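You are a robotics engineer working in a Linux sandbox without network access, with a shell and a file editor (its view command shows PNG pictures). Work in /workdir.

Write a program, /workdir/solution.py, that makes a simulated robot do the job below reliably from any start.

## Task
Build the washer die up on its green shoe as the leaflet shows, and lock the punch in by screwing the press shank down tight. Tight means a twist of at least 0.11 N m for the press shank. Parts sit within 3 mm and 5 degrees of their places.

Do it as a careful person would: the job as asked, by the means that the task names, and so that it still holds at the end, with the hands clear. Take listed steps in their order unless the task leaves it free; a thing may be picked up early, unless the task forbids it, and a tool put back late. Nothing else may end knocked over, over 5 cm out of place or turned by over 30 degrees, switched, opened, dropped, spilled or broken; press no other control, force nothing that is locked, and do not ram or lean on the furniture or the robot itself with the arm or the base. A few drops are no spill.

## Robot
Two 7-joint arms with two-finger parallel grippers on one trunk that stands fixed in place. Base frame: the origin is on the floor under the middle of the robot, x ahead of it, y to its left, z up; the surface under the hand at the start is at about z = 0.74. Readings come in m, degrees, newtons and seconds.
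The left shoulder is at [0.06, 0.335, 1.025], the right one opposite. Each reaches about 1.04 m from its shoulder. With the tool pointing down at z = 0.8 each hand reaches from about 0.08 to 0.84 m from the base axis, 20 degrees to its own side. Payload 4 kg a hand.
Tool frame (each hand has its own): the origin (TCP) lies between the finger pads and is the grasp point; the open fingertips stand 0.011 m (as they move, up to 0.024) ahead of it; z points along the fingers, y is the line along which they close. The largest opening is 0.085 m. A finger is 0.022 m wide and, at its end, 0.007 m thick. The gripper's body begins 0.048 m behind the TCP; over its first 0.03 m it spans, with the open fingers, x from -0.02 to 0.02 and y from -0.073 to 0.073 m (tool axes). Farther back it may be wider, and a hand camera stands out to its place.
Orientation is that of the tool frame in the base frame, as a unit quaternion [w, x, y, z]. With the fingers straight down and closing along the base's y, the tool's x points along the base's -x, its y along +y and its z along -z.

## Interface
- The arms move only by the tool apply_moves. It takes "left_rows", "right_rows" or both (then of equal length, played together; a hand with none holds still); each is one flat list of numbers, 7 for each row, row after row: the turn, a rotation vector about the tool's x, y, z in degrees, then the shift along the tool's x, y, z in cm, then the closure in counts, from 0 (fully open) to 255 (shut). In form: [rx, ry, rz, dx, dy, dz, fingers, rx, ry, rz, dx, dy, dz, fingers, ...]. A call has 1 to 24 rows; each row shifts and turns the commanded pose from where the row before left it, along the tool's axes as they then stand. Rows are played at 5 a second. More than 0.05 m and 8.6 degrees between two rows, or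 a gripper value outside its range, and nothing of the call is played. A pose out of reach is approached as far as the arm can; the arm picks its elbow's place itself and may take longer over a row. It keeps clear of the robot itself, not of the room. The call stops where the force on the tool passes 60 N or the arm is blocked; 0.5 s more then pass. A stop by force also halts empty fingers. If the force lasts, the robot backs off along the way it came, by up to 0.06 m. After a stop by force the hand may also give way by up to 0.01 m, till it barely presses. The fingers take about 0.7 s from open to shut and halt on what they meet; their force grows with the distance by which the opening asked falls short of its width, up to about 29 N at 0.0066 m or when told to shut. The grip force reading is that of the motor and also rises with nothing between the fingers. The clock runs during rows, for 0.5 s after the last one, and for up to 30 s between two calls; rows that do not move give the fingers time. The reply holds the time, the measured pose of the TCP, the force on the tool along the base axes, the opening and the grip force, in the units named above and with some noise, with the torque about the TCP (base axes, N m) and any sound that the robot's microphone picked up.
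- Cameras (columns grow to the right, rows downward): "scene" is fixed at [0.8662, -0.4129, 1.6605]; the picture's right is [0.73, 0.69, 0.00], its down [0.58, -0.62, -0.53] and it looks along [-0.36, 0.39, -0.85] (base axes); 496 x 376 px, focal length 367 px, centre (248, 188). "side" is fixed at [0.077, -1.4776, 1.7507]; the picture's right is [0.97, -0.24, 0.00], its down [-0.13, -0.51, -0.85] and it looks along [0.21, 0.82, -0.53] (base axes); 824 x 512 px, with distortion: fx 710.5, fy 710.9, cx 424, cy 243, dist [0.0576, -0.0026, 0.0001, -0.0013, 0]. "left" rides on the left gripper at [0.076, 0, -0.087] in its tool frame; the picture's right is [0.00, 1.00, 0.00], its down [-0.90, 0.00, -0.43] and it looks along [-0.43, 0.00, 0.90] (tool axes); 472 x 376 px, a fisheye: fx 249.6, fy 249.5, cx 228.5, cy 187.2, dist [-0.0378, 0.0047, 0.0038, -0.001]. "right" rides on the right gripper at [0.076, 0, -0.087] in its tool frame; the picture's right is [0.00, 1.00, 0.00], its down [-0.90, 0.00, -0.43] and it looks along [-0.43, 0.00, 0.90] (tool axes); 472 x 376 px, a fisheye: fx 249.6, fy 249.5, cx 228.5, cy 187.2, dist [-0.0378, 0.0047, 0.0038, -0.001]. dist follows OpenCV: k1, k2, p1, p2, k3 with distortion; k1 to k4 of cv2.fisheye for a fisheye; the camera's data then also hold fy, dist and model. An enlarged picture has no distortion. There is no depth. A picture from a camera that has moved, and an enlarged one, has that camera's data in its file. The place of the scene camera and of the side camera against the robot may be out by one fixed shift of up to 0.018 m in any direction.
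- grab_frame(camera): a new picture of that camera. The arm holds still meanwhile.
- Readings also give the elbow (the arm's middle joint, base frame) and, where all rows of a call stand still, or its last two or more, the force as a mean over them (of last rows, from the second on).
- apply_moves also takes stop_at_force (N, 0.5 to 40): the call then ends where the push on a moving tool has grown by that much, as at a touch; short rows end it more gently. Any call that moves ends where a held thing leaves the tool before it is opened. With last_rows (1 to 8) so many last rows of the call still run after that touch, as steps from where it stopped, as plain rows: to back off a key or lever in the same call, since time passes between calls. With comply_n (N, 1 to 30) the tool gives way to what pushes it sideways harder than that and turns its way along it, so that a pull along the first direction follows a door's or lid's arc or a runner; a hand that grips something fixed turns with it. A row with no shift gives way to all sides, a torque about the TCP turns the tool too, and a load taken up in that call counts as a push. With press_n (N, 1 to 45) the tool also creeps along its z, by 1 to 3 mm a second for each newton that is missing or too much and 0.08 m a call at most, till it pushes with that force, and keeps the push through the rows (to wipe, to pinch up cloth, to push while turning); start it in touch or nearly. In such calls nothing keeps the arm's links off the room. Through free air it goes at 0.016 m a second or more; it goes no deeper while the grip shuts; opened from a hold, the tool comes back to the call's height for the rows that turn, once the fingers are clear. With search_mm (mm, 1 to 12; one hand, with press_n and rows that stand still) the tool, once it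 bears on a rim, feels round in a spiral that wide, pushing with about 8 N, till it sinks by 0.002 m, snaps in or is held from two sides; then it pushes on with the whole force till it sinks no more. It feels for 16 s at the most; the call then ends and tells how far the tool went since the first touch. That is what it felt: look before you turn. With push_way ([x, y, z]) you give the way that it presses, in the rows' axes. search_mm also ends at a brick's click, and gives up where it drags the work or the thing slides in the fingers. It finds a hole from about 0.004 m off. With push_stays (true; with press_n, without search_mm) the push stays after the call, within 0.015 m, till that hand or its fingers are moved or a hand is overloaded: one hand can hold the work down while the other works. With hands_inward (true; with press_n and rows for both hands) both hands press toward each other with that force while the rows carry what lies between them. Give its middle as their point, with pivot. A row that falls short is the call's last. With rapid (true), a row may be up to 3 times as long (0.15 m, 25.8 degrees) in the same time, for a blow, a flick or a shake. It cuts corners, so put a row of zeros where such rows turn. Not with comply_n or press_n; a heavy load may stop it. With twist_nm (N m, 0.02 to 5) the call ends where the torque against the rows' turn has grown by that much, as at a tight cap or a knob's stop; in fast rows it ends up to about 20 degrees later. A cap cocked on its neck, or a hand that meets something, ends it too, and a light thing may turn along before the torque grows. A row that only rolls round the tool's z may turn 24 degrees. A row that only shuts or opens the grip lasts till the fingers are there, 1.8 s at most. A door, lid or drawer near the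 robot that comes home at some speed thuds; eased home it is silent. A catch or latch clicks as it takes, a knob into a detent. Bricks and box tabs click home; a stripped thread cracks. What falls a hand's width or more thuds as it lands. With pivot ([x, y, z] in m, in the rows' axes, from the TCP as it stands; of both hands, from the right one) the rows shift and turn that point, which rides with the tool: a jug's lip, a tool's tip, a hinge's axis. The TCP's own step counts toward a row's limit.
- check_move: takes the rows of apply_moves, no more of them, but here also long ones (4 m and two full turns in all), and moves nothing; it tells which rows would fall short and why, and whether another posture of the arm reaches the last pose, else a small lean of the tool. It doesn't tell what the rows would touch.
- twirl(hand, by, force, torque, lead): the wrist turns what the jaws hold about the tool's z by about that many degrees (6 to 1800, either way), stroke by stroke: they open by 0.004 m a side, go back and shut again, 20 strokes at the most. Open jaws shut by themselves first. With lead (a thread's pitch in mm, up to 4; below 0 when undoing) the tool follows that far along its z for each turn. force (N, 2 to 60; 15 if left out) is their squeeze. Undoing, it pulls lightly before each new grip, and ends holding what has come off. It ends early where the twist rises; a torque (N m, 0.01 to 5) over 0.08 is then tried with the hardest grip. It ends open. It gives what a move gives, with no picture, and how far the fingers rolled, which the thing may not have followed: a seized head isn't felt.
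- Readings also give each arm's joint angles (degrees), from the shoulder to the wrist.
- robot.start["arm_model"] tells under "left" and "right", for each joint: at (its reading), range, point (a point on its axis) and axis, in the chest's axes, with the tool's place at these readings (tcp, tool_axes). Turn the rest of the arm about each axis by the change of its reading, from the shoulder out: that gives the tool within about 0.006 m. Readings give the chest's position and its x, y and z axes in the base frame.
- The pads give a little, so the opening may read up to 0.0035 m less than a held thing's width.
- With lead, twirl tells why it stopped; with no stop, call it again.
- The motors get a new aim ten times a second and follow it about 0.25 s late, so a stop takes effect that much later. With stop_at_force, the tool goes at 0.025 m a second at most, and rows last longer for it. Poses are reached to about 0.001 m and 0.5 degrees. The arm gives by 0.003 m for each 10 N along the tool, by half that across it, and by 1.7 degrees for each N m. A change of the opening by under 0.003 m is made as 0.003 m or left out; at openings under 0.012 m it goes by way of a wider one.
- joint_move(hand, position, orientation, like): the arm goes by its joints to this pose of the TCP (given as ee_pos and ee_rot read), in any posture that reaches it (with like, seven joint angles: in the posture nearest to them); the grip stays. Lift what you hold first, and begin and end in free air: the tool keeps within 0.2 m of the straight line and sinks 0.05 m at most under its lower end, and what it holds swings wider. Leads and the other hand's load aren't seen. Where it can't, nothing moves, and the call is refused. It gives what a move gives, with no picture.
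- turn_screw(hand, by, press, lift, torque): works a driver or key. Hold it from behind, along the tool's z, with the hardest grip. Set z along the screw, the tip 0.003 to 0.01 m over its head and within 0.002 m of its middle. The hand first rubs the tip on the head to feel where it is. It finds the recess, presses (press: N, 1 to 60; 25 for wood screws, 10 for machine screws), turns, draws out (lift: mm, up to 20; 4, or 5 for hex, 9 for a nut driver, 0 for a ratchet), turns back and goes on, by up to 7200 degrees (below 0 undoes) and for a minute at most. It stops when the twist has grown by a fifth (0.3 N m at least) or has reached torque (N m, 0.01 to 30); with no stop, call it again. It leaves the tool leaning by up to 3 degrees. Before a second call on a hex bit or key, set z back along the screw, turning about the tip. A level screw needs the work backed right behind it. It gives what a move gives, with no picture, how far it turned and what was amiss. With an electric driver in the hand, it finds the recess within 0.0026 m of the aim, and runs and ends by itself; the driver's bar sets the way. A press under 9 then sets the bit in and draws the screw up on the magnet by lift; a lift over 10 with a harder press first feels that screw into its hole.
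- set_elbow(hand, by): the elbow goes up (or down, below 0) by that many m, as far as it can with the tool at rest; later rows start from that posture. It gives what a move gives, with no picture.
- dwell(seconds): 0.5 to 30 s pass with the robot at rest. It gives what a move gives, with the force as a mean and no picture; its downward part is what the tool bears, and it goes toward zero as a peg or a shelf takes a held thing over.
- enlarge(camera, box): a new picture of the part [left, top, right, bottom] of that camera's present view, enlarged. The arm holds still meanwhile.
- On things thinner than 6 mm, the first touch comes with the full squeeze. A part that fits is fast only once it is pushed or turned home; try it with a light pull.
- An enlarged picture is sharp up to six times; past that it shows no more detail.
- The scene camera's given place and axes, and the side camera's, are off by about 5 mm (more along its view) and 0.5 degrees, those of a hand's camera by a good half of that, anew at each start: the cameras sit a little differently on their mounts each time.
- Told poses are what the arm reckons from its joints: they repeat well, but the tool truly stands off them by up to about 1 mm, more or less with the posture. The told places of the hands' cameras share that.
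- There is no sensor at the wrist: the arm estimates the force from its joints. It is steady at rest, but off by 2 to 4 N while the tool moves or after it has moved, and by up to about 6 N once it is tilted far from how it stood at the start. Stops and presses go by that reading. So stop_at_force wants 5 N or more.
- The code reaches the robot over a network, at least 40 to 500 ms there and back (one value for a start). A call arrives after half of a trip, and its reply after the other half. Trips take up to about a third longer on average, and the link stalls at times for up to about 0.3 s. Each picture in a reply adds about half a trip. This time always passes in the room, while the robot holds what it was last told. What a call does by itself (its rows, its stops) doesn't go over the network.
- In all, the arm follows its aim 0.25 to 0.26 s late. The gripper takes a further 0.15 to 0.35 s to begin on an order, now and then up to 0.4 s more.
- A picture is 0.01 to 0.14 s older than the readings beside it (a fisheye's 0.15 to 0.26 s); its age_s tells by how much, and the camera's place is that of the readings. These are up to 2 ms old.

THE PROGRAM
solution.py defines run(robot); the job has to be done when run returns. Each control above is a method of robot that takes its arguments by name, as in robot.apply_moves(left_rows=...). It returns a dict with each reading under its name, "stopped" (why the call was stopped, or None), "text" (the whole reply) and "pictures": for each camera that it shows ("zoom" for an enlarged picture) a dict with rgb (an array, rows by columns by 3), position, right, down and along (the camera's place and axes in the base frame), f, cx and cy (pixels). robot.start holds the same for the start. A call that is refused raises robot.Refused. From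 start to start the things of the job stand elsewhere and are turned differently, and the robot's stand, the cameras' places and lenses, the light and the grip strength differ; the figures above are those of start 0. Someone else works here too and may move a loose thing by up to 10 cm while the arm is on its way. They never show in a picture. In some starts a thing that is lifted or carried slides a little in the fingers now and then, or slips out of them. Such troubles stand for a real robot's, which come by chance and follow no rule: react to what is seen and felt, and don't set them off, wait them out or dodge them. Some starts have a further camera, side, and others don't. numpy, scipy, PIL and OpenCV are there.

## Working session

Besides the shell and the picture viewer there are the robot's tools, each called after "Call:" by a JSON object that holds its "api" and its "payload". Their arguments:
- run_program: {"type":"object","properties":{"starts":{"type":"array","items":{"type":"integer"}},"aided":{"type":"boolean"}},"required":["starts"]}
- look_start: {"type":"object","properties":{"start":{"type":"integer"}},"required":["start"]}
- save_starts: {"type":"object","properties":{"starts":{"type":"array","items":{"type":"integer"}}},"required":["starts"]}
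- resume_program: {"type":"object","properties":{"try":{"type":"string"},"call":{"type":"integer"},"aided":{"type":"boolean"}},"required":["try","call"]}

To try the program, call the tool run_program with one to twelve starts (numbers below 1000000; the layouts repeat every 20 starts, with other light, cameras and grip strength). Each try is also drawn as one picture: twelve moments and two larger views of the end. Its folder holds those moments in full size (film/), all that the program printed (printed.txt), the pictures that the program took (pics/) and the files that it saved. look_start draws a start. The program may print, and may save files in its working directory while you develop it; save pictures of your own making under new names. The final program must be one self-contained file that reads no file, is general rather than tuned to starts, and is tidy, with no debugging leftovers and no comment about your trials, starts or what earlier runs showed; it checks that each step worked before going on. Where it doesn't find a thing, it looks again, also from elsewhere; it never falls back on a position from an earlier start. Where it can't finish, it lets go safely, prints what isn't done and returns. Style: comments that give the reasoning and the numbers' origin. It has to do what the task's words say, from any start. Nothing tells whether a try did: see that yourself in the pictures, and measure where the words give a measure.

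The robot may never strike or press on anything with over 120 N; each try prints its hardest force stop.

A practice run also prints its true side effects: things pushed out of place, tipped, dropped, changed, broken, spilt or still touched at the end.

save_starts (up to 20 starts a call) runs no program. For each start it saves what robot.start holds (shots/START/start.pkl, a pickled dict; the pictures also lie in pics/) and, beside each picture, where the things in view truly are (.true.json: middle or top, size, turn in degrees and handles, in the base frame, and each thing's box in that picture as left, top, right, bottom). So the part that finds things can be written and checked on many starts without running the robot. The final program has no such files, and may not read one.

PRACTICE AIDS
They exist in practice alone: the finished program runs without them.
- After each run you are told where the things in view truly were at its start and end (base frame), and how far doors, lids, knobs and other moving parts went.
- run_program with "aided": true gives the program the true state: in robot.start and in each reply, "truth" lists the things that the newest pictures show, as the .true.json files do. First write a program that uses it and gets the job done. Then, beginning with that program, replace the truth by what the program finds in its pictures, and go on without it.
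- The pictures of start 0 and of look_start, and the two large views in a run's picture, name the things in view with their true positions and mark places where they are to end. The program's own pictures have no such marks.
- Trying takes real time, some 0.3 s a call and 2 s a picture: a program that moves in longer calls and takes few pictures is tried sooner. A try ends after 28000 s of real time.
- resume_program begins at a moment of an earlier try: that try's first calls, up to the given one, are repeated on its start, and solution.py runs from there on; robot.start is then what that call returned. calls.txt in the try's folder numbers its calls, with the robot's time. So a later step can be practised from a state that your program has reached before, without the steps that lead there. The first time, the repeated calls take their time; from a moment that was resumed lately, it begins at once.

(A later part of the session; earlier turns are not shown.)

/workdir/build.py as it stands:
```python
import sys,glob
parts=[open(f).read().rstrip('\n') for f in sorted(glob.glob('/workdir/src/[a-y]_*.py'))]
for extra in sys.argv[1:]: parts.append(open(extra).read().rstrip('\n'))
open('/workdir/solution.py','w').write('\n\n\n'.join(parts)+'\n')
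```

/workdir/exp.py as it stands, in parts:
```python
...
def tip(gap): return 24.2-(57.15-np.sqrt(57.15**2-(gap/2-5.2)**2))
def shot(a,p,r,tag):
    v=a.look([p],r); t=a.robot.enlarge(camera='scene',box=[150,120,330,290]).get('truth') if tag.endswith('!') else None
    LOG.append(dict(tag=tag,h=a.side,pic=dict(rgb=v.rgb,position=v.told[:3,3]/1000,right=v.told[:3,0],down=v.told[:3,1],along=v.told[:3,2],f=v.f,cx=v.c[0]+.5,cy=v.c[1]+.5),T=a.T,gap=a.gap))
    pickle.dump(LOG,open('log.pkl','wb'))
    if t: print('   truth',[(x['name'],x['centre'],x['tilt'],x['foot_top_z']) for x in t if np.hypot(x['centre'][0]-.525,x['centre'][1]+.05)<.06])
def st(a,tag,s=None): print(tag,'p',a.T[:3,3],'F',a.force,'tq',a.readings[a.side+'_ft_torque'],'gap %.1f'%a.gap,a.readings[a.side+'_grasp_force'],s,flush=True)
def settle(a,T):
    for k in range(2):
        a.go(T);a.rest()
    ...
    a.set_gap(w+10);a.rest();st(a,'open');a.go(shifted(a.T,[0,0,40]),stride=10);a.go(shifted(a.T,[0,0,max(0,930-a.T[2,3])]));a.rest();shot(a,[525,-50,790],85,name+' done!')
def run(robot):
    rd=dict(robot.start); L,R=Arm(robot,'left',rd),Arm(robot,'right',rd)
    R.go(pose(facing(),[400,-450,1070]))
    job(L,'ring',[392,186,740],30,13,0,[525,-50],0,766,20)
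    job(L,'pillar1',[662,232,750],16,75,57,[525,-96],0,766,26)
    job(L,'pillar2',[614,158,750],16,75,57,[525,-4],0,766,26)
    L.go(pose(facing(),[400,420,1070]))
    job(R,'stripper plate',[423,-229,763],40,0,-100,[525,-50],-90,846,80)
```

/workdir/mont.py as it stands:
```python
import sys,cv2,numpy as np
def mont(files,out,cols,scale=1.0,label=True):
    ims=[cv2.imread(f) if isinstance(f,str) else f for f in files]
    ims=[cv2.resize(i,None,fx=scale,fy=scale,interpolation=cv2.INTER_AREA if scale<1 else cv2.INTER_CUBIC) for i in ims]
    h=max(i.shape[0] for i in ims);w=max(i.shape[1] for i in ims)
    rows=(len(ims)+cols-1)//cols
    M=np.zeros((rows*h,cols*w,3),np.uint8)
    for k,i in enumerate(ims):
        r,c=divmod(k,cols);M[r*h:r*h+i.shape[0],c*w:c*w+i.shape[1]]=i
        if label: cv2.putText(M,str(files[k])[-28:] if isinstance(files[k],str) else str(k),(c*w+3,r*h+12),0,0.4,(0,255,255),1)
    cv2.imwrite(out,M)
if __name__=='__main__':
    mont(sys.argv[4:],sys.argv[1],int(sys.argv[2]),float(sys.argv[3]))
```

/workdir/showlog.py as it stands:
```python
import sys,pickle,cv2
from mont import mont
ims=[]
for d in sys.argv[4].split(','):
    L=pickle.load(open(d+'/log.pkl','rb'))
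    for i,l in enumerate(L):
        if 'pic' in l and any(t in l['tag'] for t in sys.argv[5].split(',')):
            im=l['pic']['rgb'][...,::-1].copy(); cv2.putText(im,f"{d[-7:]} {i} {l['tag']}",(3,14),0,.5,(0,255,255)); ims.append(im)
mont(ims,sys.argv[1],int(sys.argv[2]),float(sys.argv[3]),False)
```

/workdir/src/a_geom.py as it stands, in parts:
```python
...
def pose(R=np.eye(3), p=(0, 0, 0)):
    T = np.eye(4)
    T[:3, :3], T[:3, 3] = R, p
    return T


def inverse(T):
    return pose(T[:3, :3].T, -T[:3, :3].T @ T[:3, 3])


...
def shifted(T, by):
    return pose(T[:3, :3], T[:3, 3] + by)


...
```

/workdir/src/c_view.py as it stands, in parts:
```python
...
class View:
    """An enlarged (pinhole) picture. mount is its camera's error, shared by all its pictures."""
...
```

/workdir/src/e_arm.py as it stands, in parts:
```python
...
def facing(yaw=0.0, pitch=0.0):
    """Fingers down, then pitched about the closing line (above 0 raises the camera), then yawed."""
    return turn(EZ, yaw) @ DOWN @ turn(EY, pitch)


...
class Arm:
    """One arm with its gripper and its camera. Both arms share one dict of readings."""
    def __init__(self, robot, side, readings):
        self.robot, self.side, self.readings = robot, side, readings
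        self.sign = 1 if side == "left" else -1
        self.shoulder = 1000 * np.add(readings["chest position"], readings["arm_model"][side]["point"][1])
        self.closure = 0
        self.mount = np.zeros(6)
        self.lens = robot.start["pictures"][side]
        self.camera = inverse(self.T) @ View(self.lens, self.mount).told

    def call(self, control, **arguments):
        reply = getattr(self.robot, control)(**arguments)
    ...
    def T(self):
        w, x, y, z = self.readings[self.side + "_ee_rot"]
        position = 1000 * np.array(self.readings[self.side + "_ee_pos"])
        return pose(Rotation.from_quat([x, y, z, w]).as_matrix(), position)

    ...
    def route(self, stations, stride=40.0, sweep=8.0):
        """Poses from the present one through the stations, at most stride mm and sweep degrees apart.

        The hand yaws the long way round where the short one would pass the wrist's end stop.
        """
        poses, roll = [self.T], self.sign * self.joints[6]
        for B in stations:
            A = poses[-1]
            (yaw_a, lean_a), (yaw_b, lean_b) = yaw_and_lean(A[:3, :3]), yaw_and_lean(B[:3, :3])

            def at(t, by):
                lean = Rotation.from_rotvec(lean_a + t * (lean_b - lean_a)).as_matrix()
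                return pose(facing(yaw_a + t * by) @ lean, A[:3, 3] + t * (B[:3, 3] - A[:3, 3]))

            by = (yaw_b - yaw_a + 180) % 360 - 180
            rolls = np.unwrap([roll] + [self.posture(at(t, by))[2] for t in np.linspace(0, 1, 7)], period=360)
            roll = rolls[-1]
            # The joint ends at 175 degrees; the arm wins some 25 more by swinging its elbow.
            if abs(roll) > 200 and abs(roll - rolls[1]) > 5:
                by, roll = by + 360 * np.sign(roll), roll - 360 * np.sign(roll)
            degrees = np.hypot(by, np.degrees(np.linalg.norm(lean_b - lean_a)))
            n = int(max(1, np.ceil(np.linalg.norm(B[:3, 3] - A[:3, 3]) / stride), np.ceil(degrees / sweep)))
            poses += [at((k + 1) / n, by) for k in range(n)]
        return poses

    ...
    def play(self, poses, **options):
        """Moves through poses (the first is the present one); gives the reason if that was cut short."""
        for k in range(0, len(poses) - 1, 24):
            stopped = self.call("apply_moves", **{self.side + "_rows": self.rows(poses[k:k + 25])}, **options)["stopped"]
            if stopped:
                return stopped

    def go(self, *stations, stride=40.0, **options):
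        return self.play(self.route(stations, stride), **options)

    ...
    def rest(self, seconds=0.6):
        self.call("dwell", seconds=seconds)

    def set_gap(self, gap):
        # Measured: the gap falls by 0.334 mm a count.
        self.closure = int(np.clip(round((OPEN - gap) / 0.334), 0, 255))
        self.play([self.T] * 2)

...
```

Call:
{"api": "run_program", "payload": {"starts": [0], "aided": true}}

```text
start 0: the program ran to its end; ended at 205 s after 138 calls; force stops 0; side effects: none; picture: runs/008_start0/film.png
truly, at the start (base frame, m): guide pillar middle [0.662, 0.232, 0.801], turned -123.0 degrees; die spring middle [0.603, -0.044, 0.756], turned 11.0 degrees; guide pillar middle [0.614, 0.158, 0.801], turned -123.0 degrees; die spring middle [0.657, 0.063, 0.756], turned -88.0 degrees; die ring middle [0.392, 0.186, 0.75], turned 41.0 degrees; stripper plate middle [0.423, -0.229, 0.768], turned -100.0 degrees; punch plate middle [0.494, -0.241, 0.774], turned -100.0 degrees; piercing punch middle [0.685, -0.264, 0.774], turned -111.0 degrees; press shank middle [0.595, -0.416, 0.758], turned -109.0 degrees; plate holder middle [0.494, -0.241, 0.762], turned -100.0 degrees; pillar holder middle [0.583, 0.231, 0.76], turned -123.0 degrees
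truly, at the end (base frame, m): guide pillar middle [0.525, -0.096, 0.796], turned -180.0 degrees; die spring middle [0.603, -0.044, 0.756], turned 11.0 degrees; guide pillar middle [0.525, -0.004, 0.796], turned 180.0 degrees; die spring middle [0.657, 0.063, 0.756], turned -88.0 degrees; die ring middle [0.391, 0.187, 0.75], turned 36.0 degrees; stripper plate middle [0.525, -0.049, 0.771], turned -90.0 degrees; punch plate middle [0.494, -0.241, 0.774], turned -100.0 degrees; piercing punch middle [0.685, -0.264, 0.774], turned -111.0 degrees; press shank middle [0.595, -0.416, 0.758], turned -109.0 degrees; plate holder middle [0.494, -0.241, 0.762], turned -100.0 degrees; pillar holder middle [0.583, 0.231, 0.76], turned -123.0 degrees; washer die leaflet middle [0.841, 0.123, 0.873], turned -85.0 degrees
28.9 None
open p [525.5  -4.5 843.9] F [2.2 0.3 0. ] tq [-0.08, 0.36, 0.0] gap 26.1 0.1 None
   truth [('guide pillar', [0.525, -0.096, 0.796], 0, [0.745, 0.847]), ('guide pillar', [0.525, -0.004, 0.796], 0, [0.745, 0.847])]
== stripper plate
hover p [ 423.6 -228.7  835.1] F [0.7 0.3 0.7] tq [-0.13, 0.09, 0.17] gap 56.4 0.0 None
down p [ 423.4 -229.8  785.6] F [0.9 0.2 2.1] tq [-0.08, 0.06, 0.04] gap 56.4 0.1 None
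grip p [ 423.3 -229.9  785.6] F [0.9 0.5 2.2] tq [-0.12, 0.14, 0.02] gap 39.9 28.9 None
lift p [ 422.2 -228.4  820.3] F [ 1.2 -0.3 -4.1] tq [0.06, 0.13, -0.15] gap 39.9 28.8 None
carried p [524.6 -49.  896.7] F [-0.6 -0.2 -4.1] tq [-0.06, -0.26, 0.01] gap 39.9 28.6 None
above p [525.5 -50.1 872.7] F [-0.1 -0.6 -3. ] tq [0.08, -0.23, 0.1] gap 39.9 28.3 None
  foot 843.4 p [525.  -50.7 865.7] F [ 0.3  0.2 -1.7] tq [-0.03, -0.02, 0.18] gap 39.9 28.9 None
  foot 836.6 p [524.4 -49.5 858.9] F [ 0.2 -1.1 -3.3] tq [0.09, -0.03, 0.1] gap 39.9 29.1 None
  foot 831.0 p [525.6 -50.  853.3] F [ 0.1 -0.2 -2.4] tq [-0.04, -0.15, 0.09] gap 39.9 29.0 None
  foot 825.5 p [524.  -49.9 847.8] F [ 0.3  0.3 -2.2] tq [0.02, -0.01, 0.12] gap 39.9 28.8 None
  foot 818.7 p [526.2 -49.8 841. ] F [ 0.3  0.2 -2.2] tq [-0.16, 0.02, 0.12] gap 39.9 29.1 None
  foot 812.8 p [524.4 -49.5 835.1] F [ 0.4  0.1 -1.6] tq [0.02, 0.0, 0.14] gap 39.9 29.1 None
  foot 806.4 p [525.1 -50.6 828.7] F [ 0.1  0.9 -1.3] tq [-0.1, 0.06, 0.21] gap 39.9 28.8 None
  foot 800.6 p [525.6 -50.  822.9] F [-1.2  0.9 -1.5] tq [-0.15, -0.23, 0.14] gap 39.9 28.9 None
  foot 796.1 p [525.1 -49.9 818.4] F [-0.2  0.6 -2. ] tq [-0.2, -0.13, 0.04] gap 39.9 28.7 None
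  foot 788.1 p [524.6 -50.1 810.4] F [ 0.6  0.4 -1.4] tq [-0.14, 0.04, 0.2] gap 39.9 28.6 None
  foot 783.0 p [524.9 -50.4 805.3] F [-0.6  0.2 -1.8] tq [-0.11, -0.19, 0.15] gap 39.9 28.6 None
  foot 776.6 p [525.1 -50.2 798.9] F [ 0.4  0.4 -1.1] tq [-0.17, -0.07, 0.05] gap 39.9 28.9 None
  foot 771.5 p [524.9 -50.3 793.8] F [ 0.1 -2.7 -0.5] tq [-0.1, -0.05, 0.2] gap 39.9 28.7 None
  foot 766.3 p [525.1 -50.4 788.6] F [-0.8 -3.5  1.5] tq [-0.12, 0.05, 0.22] gap 39.9 28.8 None
rest foot 766.3 p [525.1 -50.4 788.6] F [-0.9 -3.5  1.6] tq [-0.11, 0.05, 0.22] gap 39.9 28.6 None
open p [525.1 -50.5 788.6] F [ 0.4 -0.2  1.7] tq [0.0, -0.02, 0.12] gap 49.5 0.1 None
   truth [('guide pillar', [0.525, -0.096, 0.796], 0, [0.745, 0.847]), ('guide pillar', [0.525, -0.004, 0.796], 0, [0.745, 0.847]), ('stripper plate', [0.525, -0.049, 0.771], 0, [0.766, 0.776])]
```

```bash
cd /workdir; head -42 runs/008_start0/printed.txt; python3 showlog.py v/a.png 4 0.65 runs/008_start0 ring,pillar1,strip
```

```text
== ring
hover p [391.7 185.7 826.2] F [1.1 0.1 0.4] tq [-0.34, 0.06, -0.08] gap 46.5 0.0 None
down p [392.3 187.  776.6] F [ 2.1 -0.9  1.2] tq [0.17, 0.16, 0.2] gap 46.5 0.0 None
grip p [392.3 187.  776.5] F [ 1.8 -0.6  0.8] tq [0.16, 0.11, 0.2] gap 30.0 28.9 None
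lift p [392.  186.1 804.2] F [ 1.4  0.  -0.3] tq [-0.03, 0.25, -0.08] gap 0.0 22.1 stopped in row 6 (left hand): the held thing left the tool; the commanded pose is now the measured one
carried p [526.1 -48.8 911.9] F [ 1.1  0.3 -1.2] tq [0.03, 0.22, -0.08] gap 0.0 22.9 None
above p [525.3 -51.1 807.1] F [ 1.6  0.7 -1.4] tq [-0.15, 0.44, -0.06] gap 0.0 22.4 None
  foot 763.2 p [525.5 -49.2 799.6] F [1.2 1.4 0.1] tq [-0.28, 0.12, -0.11] gap 0.0 22.1 None
  foot 756.8 p [524.6 -49.7 793.2] F [ 1.2  1.5 -0.6] tq [-0.14, 0.16, -0.18] gap 0.0 22.3 None
  foot 751.4 p [524.7 -50.3 787.8] F [0.9 1.4 0.5] tq [-0.23, 0.06, -0.15] gap 0.0 22.0 None
  foot 745.0 p [526.  -49.9 781.4] F [ 0.8  0.3 -1.2] tq [-0.08, 0.08, 0.02] gap 0.0 22.4 None
rest foot 745.1 p [525.9 -50.  781.5] F [ 0.7  0.3 -1.2] tq [-0.08, 0.06, 0.02] gap 0.0 22.1 None
open p [527.1 -50.9 787.9] F [-1.6  1.9  9.6] tq [-0.04, 0.24, -0.31] gap 38.1 1.2 None
   truth []
== pillar1
hover p [662.4 232.5 898.7] F [0.6 0.5 0. ] tq [-0.09, 0.0, 0.07] gap 32.1 0.0 None
down p [661.5 231.8 849.5] F [ 2.6  1.  -0.3] tq [-0.13, 0.5, -0.04] gap 32.1 0.0 None
grip p [661.4 231.8 849.4] F [2.4 1.3 0. ] tq [-0.16, 0.51, -0.05] gap 15.9 28.4 None
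lift p [663.2 231.9 883.9] F [ 0.6  0.2 -2.3] tq [0.0, 0.1, -0.27] gap 15.9 29.3 None
carried p [525.5 -95.6 973.5] F [ 1.1  0.2 -1.9] tq [-0.29, 0.18, -0.21] gap 15.9 29.2 None
above p [525.2 -96.1 869.6] F [ 0.6  0.4 -1.8] tq [-0.1, 0.1, -0.08] gap 15.9 29.2 None
  foot 763.3 p [525.2 -96.1 862.4] F [ 0.8  1.  -0.6] tq [-0.21, 0.14, 0.1] gap 15.9 28.5 None
  foot 757.0 p [525.  -95.9 856.1] F [ 0.6  1.  -0.9] tq [-0.21, 0.0, 0.15] gap 15.9 28.7 None
  foot 751.1 p [524.8 -95.9 850.2] F [ 1.3  1.2 -1.7] tq [-0.32, 0.11, 0.05] gap 15.9 28.4 None
  foot 745.1 p [525.8 -95.9 844.2] F [ 1.  -0.1  0.6] tq [-0.02, 0.07, -0.04] gap 15.9 29.2 None
  foot 745.1 p [524.9 -96.2 844.2] F [0.2 1.6 8.9] tq [0.11, 0.33, -0.06] gap 15.9 28.7 None
rest foot 745.1 p [524.9 -96.3 844.2] F [0.1 1.8 8.6] tq [0.11, 0.34, -0.07] gap 15.9 28.9 None
open p [524.8 -96.1 844.2] F [1.2 0.2 0.2] tq [-0.04, 0.24, -0.05] gap 26.1 0.0 None
   truth [('guide pillar', [0.525, -0.096, 0.796], 0, [0.745, 0.847])]
== pillar2
hover p [614.3 158.1 898.6] F [ 0.3  1.4 -0.1] tq [-0.18, 0.04, 0.04] gap 32.1 0.1 None
down p [613.7 157.9 848.9] F [ 1.6  0.7 -0.8] tq [0.02, 0.27, -0.11] gap 32.1 0.0 None
grip p [613.7 157.9 848.9] F [ 1.6  0.8 -0.7] tq [0.01, 0.28, -0.12] gap 15.9 28.8 None
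lift p [613.8 157.6 884.4] F [ 1.3  0.9 -2.9] tq [-0.08, 0.25, -0.26] gap 15.9 28.2 None
carried p [524.2  -3.1 973.6] F [ 1.9 -0.1 -1.7] tq [0.24, 0.62, 0.03] gap 15.9 28.6 None
above p [524.8  -3.6 870.4] F [ 0.5  0.8 -1.9] tq [-0.08, 0.2, 0.01] gap 15.9 28.4 None
  foot 762.8 p [524.7  -3.9 861.9] F [ 2.   0.5 -2. ] tq [-0.04, 0.37, 0.07] gap 15.9 28.3 None
  foot 756.2 p [525.2  -4.7 855.3] F [-0.2  0.6 -1.6] tq [0.02, 0.19, 0.07] gap 15.9 27.9 None
  foot 751.8 p [525.5  -3.8 850.9] F [ 0.9  1.7 -2.6] tq [-0.35, 0.12, -0.12] gap 15.9 27.6 None
  foot 745.3 p [524.7  -3.6 844.4] F [ 2.9  0.6 -1.4] tq [-0.24, 0.35, 0.04] gap 15.9 28.9 None
  foot 744.8 p [525.8  -4.5 843.9] F [0.9 1.8 7.8] tq [0.11, 0.46, 0.04] gap 15.9 29.0 None
rest foot 744.8 p [525.8  -4.5 843.9] F [0.9 1.6 7.8] tq [0.12, 0.46, 0.03] gap 15.9 28.9 None
```

View /workdir/v/a.png

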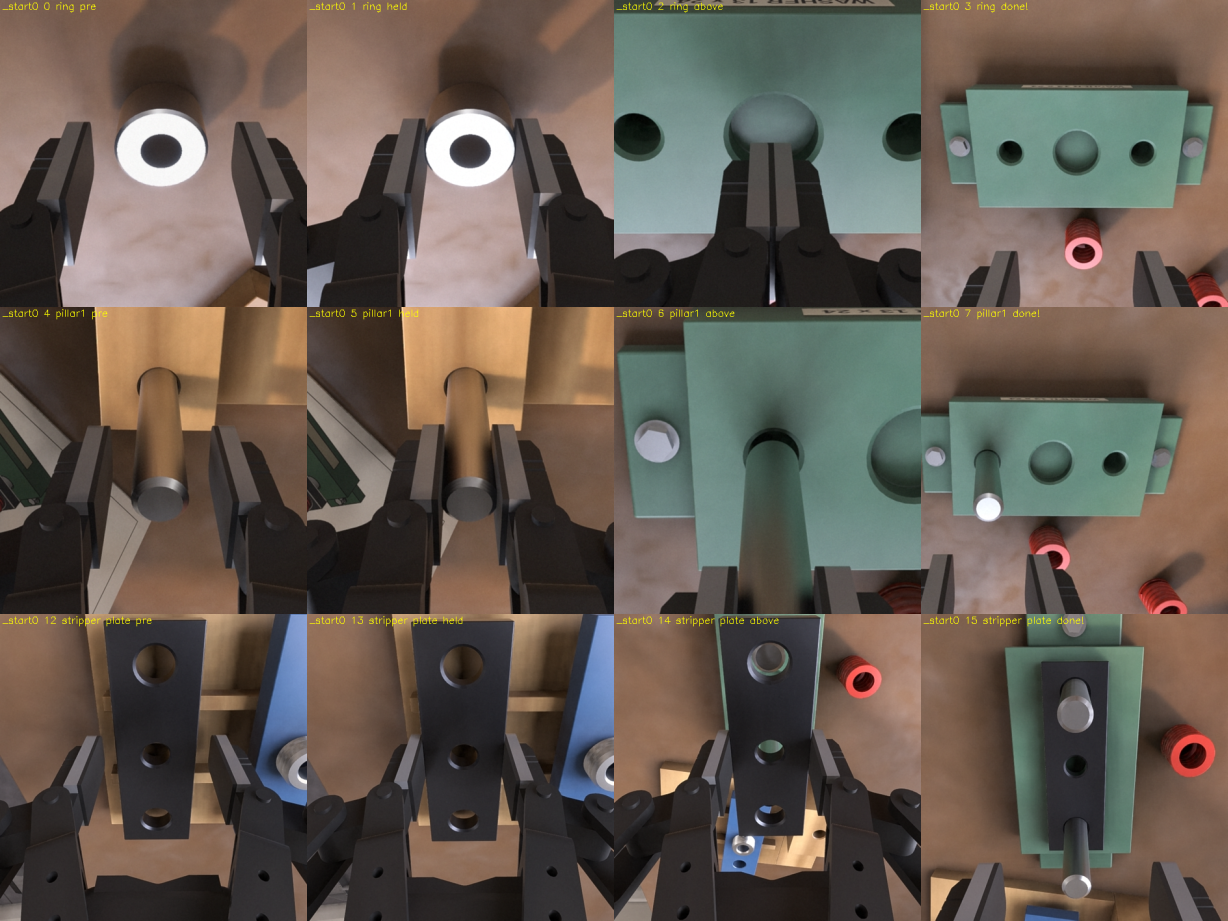

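```bash
cd /workdir; cp exp.py exp_phys.py; python3 - <<'E'
s=open('/workdir/exp.py').read()
s=s[:s.index('def run(robot)')]+'''
def run(robot):
    rd=dict(robot.start); L,R=Arm(robot,'left',rd),Arm(robot,'right',rd)
    R.go(pose(facing(),[400,-450,1070]))
    aim=L.T
    def mv(T,stride=40,tag='',rest=True,still=0):
        nonlocal aim
        n=int(max(1,np.ceil(np.linalg.norm(T[:3,3]-aim[:3,3])/stride)))
        P=[pose(aim[:3,:3],aim[:3,3]+(T[:3,3]-aim[:3,3])*k/n) for k in range(n+1)]
        P+=[P[-1]]*still
        L.play(P);aim=P[-1];e0=L.T[:3,3]-aim[:3,3]
        if rest:L.rest()
        print(tag,e0,L.T[:3,3]-aim[:3,3],Rotation.from_matrix(L.T[:3,:3]@aim[:3,:3].T).as_rotvec(degrees=True)*10)
    P=np.array([525,0,900.])
    mv(pose(p=P),tag='far')
    for k in range(3): mv(pose(p=P),tag='same')
    for k in range(5): P[2]-=6;mv(pose(p=P),1.2,tag='down6')
    for k in range(5): P[0]+=.3;mv(pose(p=P),1.2,tag='x.3')
    for k in range(5): P[1]+=.6;mv(pose(p=P),1.2,tag='y.6')
    for k in range(4): P[1]+=1.2;mv(pose(p=P),1.2,tag='y1.2')
    for k in range(4): P[2]+=20;mv(pose(p=P),10,tag='up20')
    for k in range(4): P[2]-=20;mv(pose(p=P),10,tag='down20 still',still=4)
    src=np.array([392,186,740.])
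    for hold in (13,13,13,10,10,6,6):
        G=pose(facing(),src+[0,0,hold+tip(30)])
        L.set_gap(50);L.go(shifted(G,[0,0,80]));L.go(G,stride=10);L.rest();L.set_gap(0);L.rest();st(L,'grip %d'%hold)
        s=L.go(shifted(G,[0,0,30]),stride=5);L.rest(2);st(L,'lift',s)
        if not s: L.go(shifted(G,[0,0,.5]),stride=5)
        L.set_gap(50);L.go(shifted(G,[0,0,60]))
'''
open('/workdir/exp.py','w').write(s)
E
python3 build.py exp.py
```

```text
(no output)
```

Call:
{"api": "run_program", "payload": {"starts": [0], "aided": true}}

```text
start 0: the program ran to its end; ended at 213 s after 140 calls; force stops 0; side effects: none; picture: runs/009_start0/film.png
truly, at the start (base frame, m): guide pillar middle [0.662, 0.232, 0.801], turned -123.0 degrees; die spring middle [0.603, -0.044, 0.756], turned 11.0 degrees; guide pillar middle [0.614, 0.158, 0.801], turned -123.0 degrees; die spring middle [0.657, 0.063, 0.756], turned -88.0 degrees; die ring middle [0.392, 0.186, 0.75], turned 41.0 degrees; stripper plate middle [0.423, -0.229, 0.768], turned -100.0 degrees; punch plate middle [0.494, -0.241, 0.774], turned -100.0 degrees; piercing punch middle [0.685, -0.264, 0.774], turned -111.0 degrees; press shank middle [0.595, -0.416, 0.758], turned -109.0 degrees; plate holder middle [0.494, -0.241, 0.762], turned -100.0 degrees; pillar holder middle [0.583, 0.231, 0.76], turned -123.0 degrees
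truly, at the end (base frame, m): guide pillar middle [0.662, 0.232, 0.801], turned -123.0 degrees; die spring middle [0.603, -0.044, 0.756], turned 11.0 degrees; guide pillar middle [0.614, 0.158, 0.801], turned -123.0 degrees; die spring middle [0.657, 0.063, 0.756], turned -88.0 degrees; die ring middle [0.395, 0.185, 0.75], turned 37.0 degrees; stripper plate middle [0.423, -0.229, 0.768], turned -100.0 degrees; punch plate middle [0.494, -0.241, 0.774], turned -100.0 degrees; piercing punch middle [0.685, -0.264, 0.774], turned -111.0 degrees; press shank middle [0.595, -0.416, 0.758], turned -109.0 degrees; pillar holder middle [0.583, 0.231, 0.76], turned -123.0 degrees; plate holder middle [0.494, -0.241, 0.762], turned -100.0 degrees; washer die leaflet middle [0.841, 0.123, 0.873], turned -85.0 degrees
] [-0.1 -0.6 -0.5] [0. 0. 0.]
down6 [-0.4 -0.4 -0.4] [-0.3 -0.5 -0.1] [0. 0. 0.]
x.3 [-0.6 -0.5 -0.1] [-0.6 -0.5 -0.1] [0.  1.1 0. ]
x.3 [ 0.1  0.2 -0.2] [-0.1  0.1 -0.3] [0.  1.1 0. ]
x.3 [-0.4  0.1 -0.3] [-0.4  0.1 -0.3] [0.  1.1 0. ]
x.3 [ 0.  -0.7 -0.2] [ 0.  -0.6 -0.2] [0. 0. 0.]
x.3 [-0.3 -0.6 -0.2] [-0.3 -0.6 -0.2] [0.  1.1 0. ]
y.6 [ 0.6 -0.4 -0.2] [ 0.4 -0.5 -0.3] [0.  1.1 0. ]
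y.6 [-0.4 -0.2 -0.1] [-0.5 -0.4 -0.2] [0.  1.1 0. ]
y.6 [-0.4 -1.  -0.2] [-0.4 -1.  -0.2] [0.  1.1 0. ]
y.6 [-0.2  0.2 -0.3] [-0.2  0.1 -0.3] [0.  1.1 0. ]
y.6 [-0.2 -0.5 -0.3] [-0.2 -0.5 -0.3] [0.  1.1 0. ]
y1.2 [-0.1 -0.4  0. ] [-0.1 -0.4 -0.1] [0.  1.1 0. ]
y1.2 [-0.1 -0.3 -0.1] [-0.1 -0.3 -0.2] [0.  1.1 0. ]
y1.2 [-0.1 -0.1 -0.1] [-0.1 -0.1 -0.2] [0.  1.1 0. ]
y1.2 [-0.1  0.2 -0.3] [-0.2  0.2 -0.2] [0.  1.1 0. ]
up20 [ 0.  -0.2  0.3] [-0.1 -0.1 -0.6] [0.  1.1 0. ]
up20 [ 0.3 -0.6 -0.2] [ 0.2 -0.5 -0.7] [0.  1.1 0. ]
up20 [ 0.  -0.6 -0.2] [ 0.1 -0.3 -0.5] [0.  1.1 0. ]
up20 [ 0.  -0.4 -0.5] [ 0.  -0.3 -0.7] [0.  1.1 0. ]
down20 still [ 0.  -0.4 -0.3] [ 0.  -0.4 -0.4] [0. 0. 0.]
down20 still [-0.1 -0.4 -0.3] [-0.1 -0.4 -0.4] [0.  1.1 0. ]
down20 still [-0.3 -0.4 -0.3] [-0.3 -0.4 -0.4] [0.  1.1 0. ]
down20 still [-0.6 -0.6 -0.1] [-0.6 -0.6 -0.2] [0.  1.1 0. ]
grip 13 p [392.6 185.8 776. ] F [ 1.   0.6 -0.5] tq [-0.15, 0.44, 0.12] gap 30.0 29.0 None
lift p [391.6 185.8 805.9] F [ 1.   0.1 -1.1] tq [0.12, 0.2, -0.37] gap 30.0 29.7 None
grip 13 p [392.1 186.4 776.3] F [2.2 1.4 0.2] tq [-0.22, 0.23, 0.05] gap 30.0 28.9 None
lift p [392.3 186.1 806.6] F [ 2.1  0.2 -1.2] tq [-0.17, 0.41, -0.35] gap 30.0 27.6 None
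grip 13 p [391.6 185.3 776.7] F [1.1 1.  0.6] tq [-0.06, 0.13, 0.02] gap 30.0 28.1 None
lift p [392.6 186.1 805.8] F [ 1.3  1.1 -1.6] tq [-0.22, 0.31, -0.41] gap 30.0 29.0 None
grip 10 p [392.  186.8 773.5] F [ 0.4  0.6 -0.2] tq [-0.14, 0.19, 0.03] gap 29.7 29.2 None
lift p [392.2 186.2 802.8] F [ 1.5  1.5 -0.7] tq [-0.29, 0.1, -0.19] gap 29.7 28.6 None
grip 10 p [391.5 185.8 773.6] F [2.  0.7 0. ] tq [-0.17, 0.32, 0.1] gap 29.7 29.1 None
lift p [392.7 185.8 803.1] F [ 0.9 -0.2 -2. ] tq [0.04, 0.17, -0.44] gap 29.7 28.4 None
grip 6 p [391.2 186.3 768.4] F [1.2 0.3 1.2] tq [-0.18, 0.19, 0.08] gap 29.7 28.9 None
lift p [391.7 185.8 799. ] F [ 1.5  1.5 -0.8] tq [-0.24, 0.4, -0.18] gap 29.7 28.4 None
grip 6 p [391.6 187.2 769.1] F [ 2.4 -0.3  0.2] tq [0.14, 0.24, 0.0] gap 29.7 28.8 None
lift p [392.  185.8 799.3] F [ 2.   0.3 -0.7] tq [0.08, 0.29, -0.24] gap 29.7 29.0 None
```

```bash
cd /workdir; head -32 runs/009_start0/printed.txt
```

```text
far [-0.3 -0.7 -0.9] [-0.4 -0.3 -0.4] [0. 0. 0.]
same [-0.4 -0.2 -0.5] [-0.4 -0.2 -0.5] [0. 0. 0.]
same [-0.4 -0.2 -0.5] [-0.4 -0.2 -0.5] [0. 0. 0.]
same [-0.4 -0.2 -0.5] [-0.4 -0.2 -0.5] [0. 0. 0.]
down6 [-0.4 -0.2 -0.8] [-0.3 -0.3 -0.4] [0. 0. 0.]
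down6 [-0.4 -0.3 -0.8] [-0.5 -0.5 -0.7] [0. 0. 0.]
down6 [ 0.1 -0.6 -1.1] [ 0.1 -0.6 -0.8] [0. 0. 0.]
down6 [-0.1 -0.5 -0.7] [-0.1 -0.6 -0.5] [0. 0. 0.]
down6 [-0.4 -0.4 -0.4] [-0.3 -0.5 -0.1] [0. 0. 0.]
x.3 [-0.6 -0.5 -0.1] [-0.6 -0.5 -0.1] [0.  1.1 0. ]
x.3 [ 0.1  0.2 -0.2] [-0.1  0.1 -0.3] [0.  1.1 0. ]
x.3 [-0.4  0.1 -0.3] [-0.4  0.1 -0.3] [0.  1.1 0. ]
x.3 [ 0.  -0.7 -0.2] [ 0.  -0.6 -0.2] [0. 0. 0.]
x.3 [-0.3 -0.6 -0.2] [-0.3 -0.6 -0.2] [0.  1.1 0. ]
y.6 [ 0.6 -0.4 -0.2] [ 0.4 -0.5 -0.3] [0.  1.1 0. ]
y.6 [-0.4 -0.2 -0.1] [-0.5 -0.4 -0.2] [0.  1.1 0. ]
y.6 [-0.4 -1.  -0.2] [-0.4 -1.  -0.2] [0.  1.1 0. ]
y.6 [-0.2  0.2 -0.3] [-0.2  0.1 -0.3] [0.  1.1 0. ]
y.6 [-0.2 -0.5 -0.3] [-0.2 -0.5 -0.3] [0.  1.1 0. ]
y1.2 [-0.1 -0.4  0. ] [-0.1 -0.4 -0.1] [0.  1.1 0. ]
y1.2 [-0.1 -0.3 -0.1] [-0.1 -0.3 -0.2] [0.  1.1 0. ]
y1.2 [-0.1 -0.1 -0.1] [-0.1 -0.1 -0.2] [0.  1.1 0. ]
y1.2 [-0.1  0.2 -0.3] [-0.2  0.2 -0.2] [0.  1.1 0. ]
up20 [ 0.  -0.2  0.3] [-0.1 -0.1 -0.6] [0.  1.1 0. ]
up20 [ 0.3 -0.6 -0.2] [ 0.2 -0.5 -0.7] [0.  1.1 0. ]
up20 [ 0.  -0.6 -0.2] [ 0.1 -0.3 -0.5] [0.  1.1 0. ]
up20 [ 0.  -0.4 -0.5] [ 0.  -0.3 -0.7] [0.  1.1 0. ]
down20 still [ 0.  -0.4 -0.3] [ 0.  -0.4 -0.4] [0. 0. 0.]
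down20 still [-0.1 -0.4 -0.3] [-0.1 -0.4 -0.4] [0.  1.1 0. ]
down20 still [-0.3 -0.4 -0.3] [-0.3 -0.4 -0.4] [0.  1.1 0. ]
down20 still [-0.6 -0.6 -0.1] [-0.6 -0.6 -0.2] [0.  1.1 0. ]
grip 13 p [392.6 185.8 776. ] F [ 1.   0.6 -0.5] tq [-0.15, 0.44, 0.12] gap 30.0 29.0 None
```

```bash
cd /workdir; python3 - <<'E'
s=open('/workdir/src/e_arm.py').read()
s=s.replace('''        self.camera = inverse(self.T) @ View(self.lens, self.mount).told
''','''        self.camera = inverse(self.T) @ View(self.lens, self.mount).told
        self.aim = self.T       # the commanded pose, from which rows count
''')
s=s.replace("poses, roll = [self.T], self.sign","poses, roll = [self.aim], self.sign")
s=s.replace('''            if stopped:
                return stopped
''','''            self.aim = self.T if stopped or "press_n" in options else poses[min(k + 24, len(poses) - 1)]
            if stopped:
                return stopped
''')
s=s.replace("self.play([self.T] * 2)","self.play([self.aim] * 2)")
open('/workdir/src/e_arm.py','w').write(s)
s=open('/workdir/exp_phys.py').read()
s=s[:s.index('def settle')]+'''
def job(a,name,src,w,hold,yaw,dst,yaw2,top,depth,leave=True):
    print('==',name)
    h=hold+tip(w)
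    G=pose(facing(yaw),np.add(src,[0,0,h]))
    a.set_gap(w+16);a.go(shifted(a.aim,[0,0,max(0,930-a.T[2,3])]),pose(G[:3,:3],[*src[:2],930]),shifted(G,[0,0,50]))
    for k in range(3):
        s=a.go(G,stride=10);a.rest();st(a,'down',s)
        a.set_gap(0);a.rest();st(a,'grip');shot(a,np.add(src,[0,0,hold]),45 if 'plate' not in name else 80,name+' held')
        s=a.go(shifted(G,[0,0,35]),stride=5);st(a,'lift',s)
        if not s: break
        a.set_gap(w+16)
    s=a.go(pose(G[:3,:3],[*src[:2],875+h]),pose(facing(yaw2),[*dst,875+h]));st(a,'carried',s)
    D=pose(facing(yaw2),[*dst,top+h+5]);a.go(D);a.rest();st(a,'above');shot(a,[*dst,top+5],45 if 'plate' not in name else 80,name+' above')
    s=a.go(pose(D[:3,:3],[*dst,top-depth+h]),stride=1.5,stop_at_force=8);st(a,'  foot %.1f'%(a.T[2,3]-h),s)
    if not leave: return
    a.set_gap(w+10);a.rest();st(a,'open');a.go(shifted(a.aim,[0,0,40]),stride=10);a.go(shifted(a.aim,[0,0,max(0,930-a.T[2,3])]));a.rest();shot(a,[525,-50,790],85,name+' done!')
def run(robot):
    rd=dict(robot.start); L,R=Arm(robot,'left',rd),Arm(robot,'right',rd)
    R.go(pose(facing(),[400,-450,1070]))
    job(L,'ring',[392,186,740],30,11,0,[525,-50],0,766,10.5)
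    job(L,'pillar1',[662,232,750],16,75,57,[525,-96],0,766,24)
    job(L,'pillar2',[614,158,750],16,75,57,[525,-4],0,766,24)
    L.go(pose(facing(),[400,420,1070]))
    job(R,'stripper plate',[423,-229,763],40,0,-100,[525,-50],-90,847,80)
    job(R,'spring1',[603,-44,740],30,12,0,[525,-96],-90,847,80)
    job(R,'spring2',[657,63,740],30,12,0,[525,-4],-90,847,80)
    job(R,'punch plate',[494,-241,763],44,0,-100,[525,-50],-90,847,45)
    job(R,'punch',[685,-264,740],18,60,0,[525,-50],-90,834,62)
'''
open('/workdir/exp.py','w').write(s)
E
python3 build.py exp.py
```

```text
(no output)
```

Call:
{"api": "run_program", "payload": {"starts": [0], "aided": true}}

```text
start 0: the program ran to its end; ended at 281 s after 169 calls; force stops 0; side effects: none; picture: runs/010_start0/film.png
truly, at the start (base frame, m): guide pillar middle [0.662, 0.232, 0.801], turned -123.0 degrees; die spring middle [0.603, -0.044, 0.756], turned 11.0 degrees; guide pillar middle [0.614, 0.158, 0.801], turned -123.0 degrees; die spring middle [0.657, 0.063, 0.756], turned -88.0 degrees; die ring middle [0.392, 0.186, 0.75], turned 41.0 degrees; stripper plate middle [0.423, -0.229, 0.768], turned -100.0 degrees; punch plate middle [0.494, -0.241, 0.774], turned -100.0 degrees; piercing punch middle [0.685, -0.264, 0.774], turned -111.0 degrees; press shank middle [0.595, -0.416, 0.758], turned -109.0 degrees; plate holder middle [0.494, -0.241, 0.762], turned -100.0 degrees; pillar holder middle [0.583, 0.231, 0.76], turned -123.0 degrees
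truly, at the end (base frame, m): guide pillar middle [0.525, -0.096, 0.796], turned -180.0 degrees; die spring middle [0.525, -0.095, 0.803], turned -75.0 degrees; guide pillar middle [0.525, -0.004, 0.796], turned -180.0 degrees; die spring middle [0.657, 0.063, 0.756], turned -88.0 degrees; die ring middle [0.525, -0.05, 0.767], turned 41.0 degrees; stripper plate middle [0.525, -0.05, 0.782], turned -90.0 degrees; punch plate middle [0.494, -0.241, 0.774], turned -100.0 degrees; piercing punch middle [0.685, -0.264, 0.774], turned -111.0 degrees; press shank middle [0.595, -0.416, 0.758], turned -109.0 degrees; washer die leaflet middle [0.841, 0.123, 0.873], turned -85.0 degrees; pillar holder middle [0.583, 0.231, 0.76], turned -123.0 degrees; plate holder middle [0.494, -0.241, 0.762], turned -100.0 degrees
[ 1.7 -0.4  1.1] tq [0.1, 0.18, 0.01] gap 0.0 22.6 None
above p [649.   54.3 915.2] F [ 0.3 -0.7  0.8] tq [0.04, 0.01, 0.04] gap 0.0 22.8 None
  foot 794.0 p [650.1  55.  829.4] F [-0.5 -0.4  1.2] tq [-0.02, -0.29, 0.25] gap 0.0 22.7 None
open p [650.1  55.  829.5] F [-0.4 -0.4  1.2] tq [-0.03, -0.27, 0.25] gap 39.9 0.0 None
   truth [('guide pillar', [0.525, -0.096, 0.796], 0, [0.745, 0.847]), ('die spring', [0.525, -0.095, 0.803], 0, [0.787, 0.819]), ('guide pillar', [0.525, -0.004, 0.796], 0, [0.745, 0.847]), ('die ring', [0.525, -0.05, 0.767], 0, [0.757, 0.777]), ('stripper plate', [0.525, -0.05, 0.782], 0, [0.777, 0.787])]
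== punch plate
down p [655.8  53.2 880.6] F [-0.2 -1.2  1.4] tq [0.1, -0.14, 0.1] gap 60.0 0.0 None
grip p [654.7  52.9 880.4] F [ 1.2 -1.   0.7] tq [0.13, 0.02, 0.06] gap 0.0 23.7 None
lift p [654.7  52.4 915.3] F [ 0.7 -0.5 -0.8] tq [0.05, -0.05, -0.15] gap 0.0 23.6 None
carried p [652.9  51.7 944.1] F [ 0.8 -0.1 -0.1] tq [-0.11, -0.07, -0.06] gap 0.0 23.4 None
above p [653.6  52.  920.5] F [0.2 0.2 0.5] tq [-0.08, -0.05, 0.02] gap 0.0 23.5 None
  foot 848.1 p [654.5  52.1 869.8] F [0.5 0.2 1.1] tq [-0.03, 0.04, 0.14] gap 0.0 23.2 None
open p [654.3  52.3 869.6] F [0.5 0.2 1. ] tq [-0.04, 0.04, 0.13] gap 53.7 0.0 None
   truth [('guide pillar', [0.525, -0.096, 0.796], 0, [0.745, 0.847]), ('die spring', [0.525, -0.095, 0.803], 0, [0.787, 0.819]), ('guide pillar', [0.525, -0.004, 0.796], 0, [0.745, 0.847]), ('die ring', [0.525, -0.05, 0.767], 0, [0.757, 0.777]), ('stripper plate', [0.525, -0.05, 0.782], 0, [0.777, 0.787])]
== punch
down p [658.4  54.6 881.4] F [0.2 1.  1.2] tq [-0.19, -0.02, 0.26] gap 33.6 0.1 None
grip p [658.4  54.6 881.4] F [0.1 1.  1.1] tq [-0.19, -0.01, 0.26] gap 0.0 24.1 None
lift p [656.5  54.6 915.9] F [0.3 0.5 0. ] tq [-0.13, -0.07, 0.03] gap 0.0 23.4 None
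carried p [655.5  53.7 940.7] F [0.8 0.2 0.2] tq [-0.01, -0.13, 0.02] gap 0.0 23.4 None
above p [657.2  53.7 905.1] F [0.3 0.1 1.7] tq [0.02, -0.1, 0.02] gap 0.0 23.8 None
  foot 753.5 p [658.9  54.9 837.6] F [ 0.3 -1.4  2.3] tq [0.09, -0.12, 0.21] gap 0.0 23.2 None
open p [658.8  54.9 837.7] F [ 0.3 -1.4  2.3] tq [0.09, -0.11, 0.22] gap 27.9 0.1 None
   truth [('guide pillar', [0.525, -0.096, 0.796], 0, [0.745, 0.847]), ('die spring', [0.525, -0.095, 0.803], 0, [0.787, 0.819]), ('guide pillar', [0.525, -0.004, 0.796], 0, [0.745, 0.847]), ('die ring', [0.525, -0.05, 0.767], 0, [0.757, 0.777]), ('stripper plate', [0.525, -0.05, 0.782], 0, [0.777, 0.787])]
```

```bash
cd /workdir; grep -v -E '^(down|carried|above|open|   truth)' runs/010_start0/printed.txt; grep truth runs/010_start0/printed.txt | tail -1; python3 showlog.py v/a.png 4 0.65 runs/010_start0 ring,spring1,punch
```

```text
== ring
grip p [392.4 186.  774.8] F [ 1.5  0.3 -1.3] tq [-0.15, 0.15, 0.07] gap 30.0 28.6 None
lift p [392.3 185.7 810. ] F [ 1.2  0.8 -0.9] tq [-0.22, 0.22, -0.34] gap 30.0 28.3 None
  foot 757.2 p [525.5 -50.1 791.6] F [1.5 1.3 2. ] tq [-0.24, 0.42, 0.08] gap 30.0 28.7 None
== pillar1
grip p [662.6 232.1 849.6] F [0.4 0.8 0.1] tq [-0.05, 0.06, -0.14] gap 15.9 28.6 None
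lift p [662.2 231.9 884.5] F [ 0.9  0.1 -1.7] tq [0.03, 0.14, -0.33] gap 15.9 28.9 None
  foot 745.5 p [525.4 -95.9 844.6] F [-0.8  0.5  4.3] tq [-0.01, 0.03, -0.02] gap 15.9 28.8 None
== pillar2
grip p [613.9 158.3 849. ] F [1.6 1.3 0. ] tq [-0.17, 0.25, -0.09] gap 15.9 29.0 None
lift p [613.9 158.2 883.6] F [ 1.2  0.3 -2.4] tq [-0.05, 0.17, -0.09] gap 15.9 28.8 None
  foot 744.9 p [525.1  -4.1 844. ] F [-0.1  1.5  5.1] tq [0.03, 0.19, -0.16] gap 15.9 28.6 None
== stripper plate
grip p [ 422.8 -228.7  785. ] F [0.3 1.7 1.1] tq [-0.29, -0.07, 0.14] gap 39.9 28.4 None
lift p [ 422.8 -229.   819.9] F [-0.3  0.3 -4. ] tq [-0.01, -0.07, -0.06] gap 39.9 28.5 None
  foot 776.8 p [525.3 -49.7 799.1] F [-0.8 -0.2 -0.6] tq [-0.15, -0.07, 0.13] gap 39.9 28.6 stopped in row 6 (right hand): the force on the tool changed by as much as was asked; the commanded pose now lies on the row's line, as far along as the tool got
== spring1
grip p [602.6 -44.6 775.6] F [1.4 0.  0.8] tq [0.06, 0.13, 0.09] gap 28.8 29.0 None
lift p [602.9 -44.4 810.6] F [ 1.3 -0.5 -1.1] tq [0.07, 0.09, -0.07] gap 28.8 28.6 None
  foot 788.4 p [525.1 -96.1 823.8] F [0.2 0.6 2.7] tq [0.09, -0.07, 0.15] gap 28.8 28.7 stopped in row 23 (right hand): the force on the tool changed by as much as was asked; the commanded pose now lies on the row's line, as far along as the tool got
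== spring2
grip p [650.1  55.1 878.9] F [-0.4  1.6  1.6] tq [-0.25, -0.11, 0.19] gap 0.0 22.5 None
lift p [650.5  55.3 913.6] F [0.6 0.3 0.3] tq [-0.03, -0.06, -0.11] gap 0.0 23.1 None
  foot 794.0 p [650.1  55.  829.4] F [-0.5 -0.4  1.2] tq [-0.02, -0.29, 0.25] gap 0.0 22.7 None
== punch plate
grip p [654.7  52.9 880.4] F [ 1.2 -1.   0.7] tq [0.13, 0.02, 0.06] gap 0.0 23.7 None
lift p [654.7  52.4 915.3] F [ 0.7 -0.5 -0.8] tq [0.05, -0.05, -0.15] gap 0.0 23.6 None
  foot 848.1 p [654.5  52.1 869.8] F [0.5 0.2 1.1] tq [-0.03, 0.04, 0.14] gap 0.0 23.2 None
== punch
grip p [658.4  54.6 881.4] F [0.1 1.  1.1] tq [-0.19, -0.01, 0.26] gap 0.0 24.1 None
lift p [656.5  54.6 915.9] F [0.3 0.5 0. ] tq [-0.13, -0.07, 0.03] gap 0.0 23.4 None
  foot 753.5 p [658.9  54.9 837.6] F [ 0.3 -1.4  2.3] tq [0.09, -0.12, 0.21] gap 0.0 23.2 None
   truth [('guide pillar', [0.525, -0.096, 0.796], 0, [0.745, 0.847]), ('die spring', [0.525, -0.095, 0.803], 0, [0.787, 0.819]), ('guide pillar', [0.525, -0.004, 0.796], 0, [0.745, 0.847]), ('die ring', [0.525, -0.05, 0.767], 0, [0.757, 0.777]), ('stripper plate', [0.525, -0.05, 0.782], 0, [0.777, 0.787])]
```

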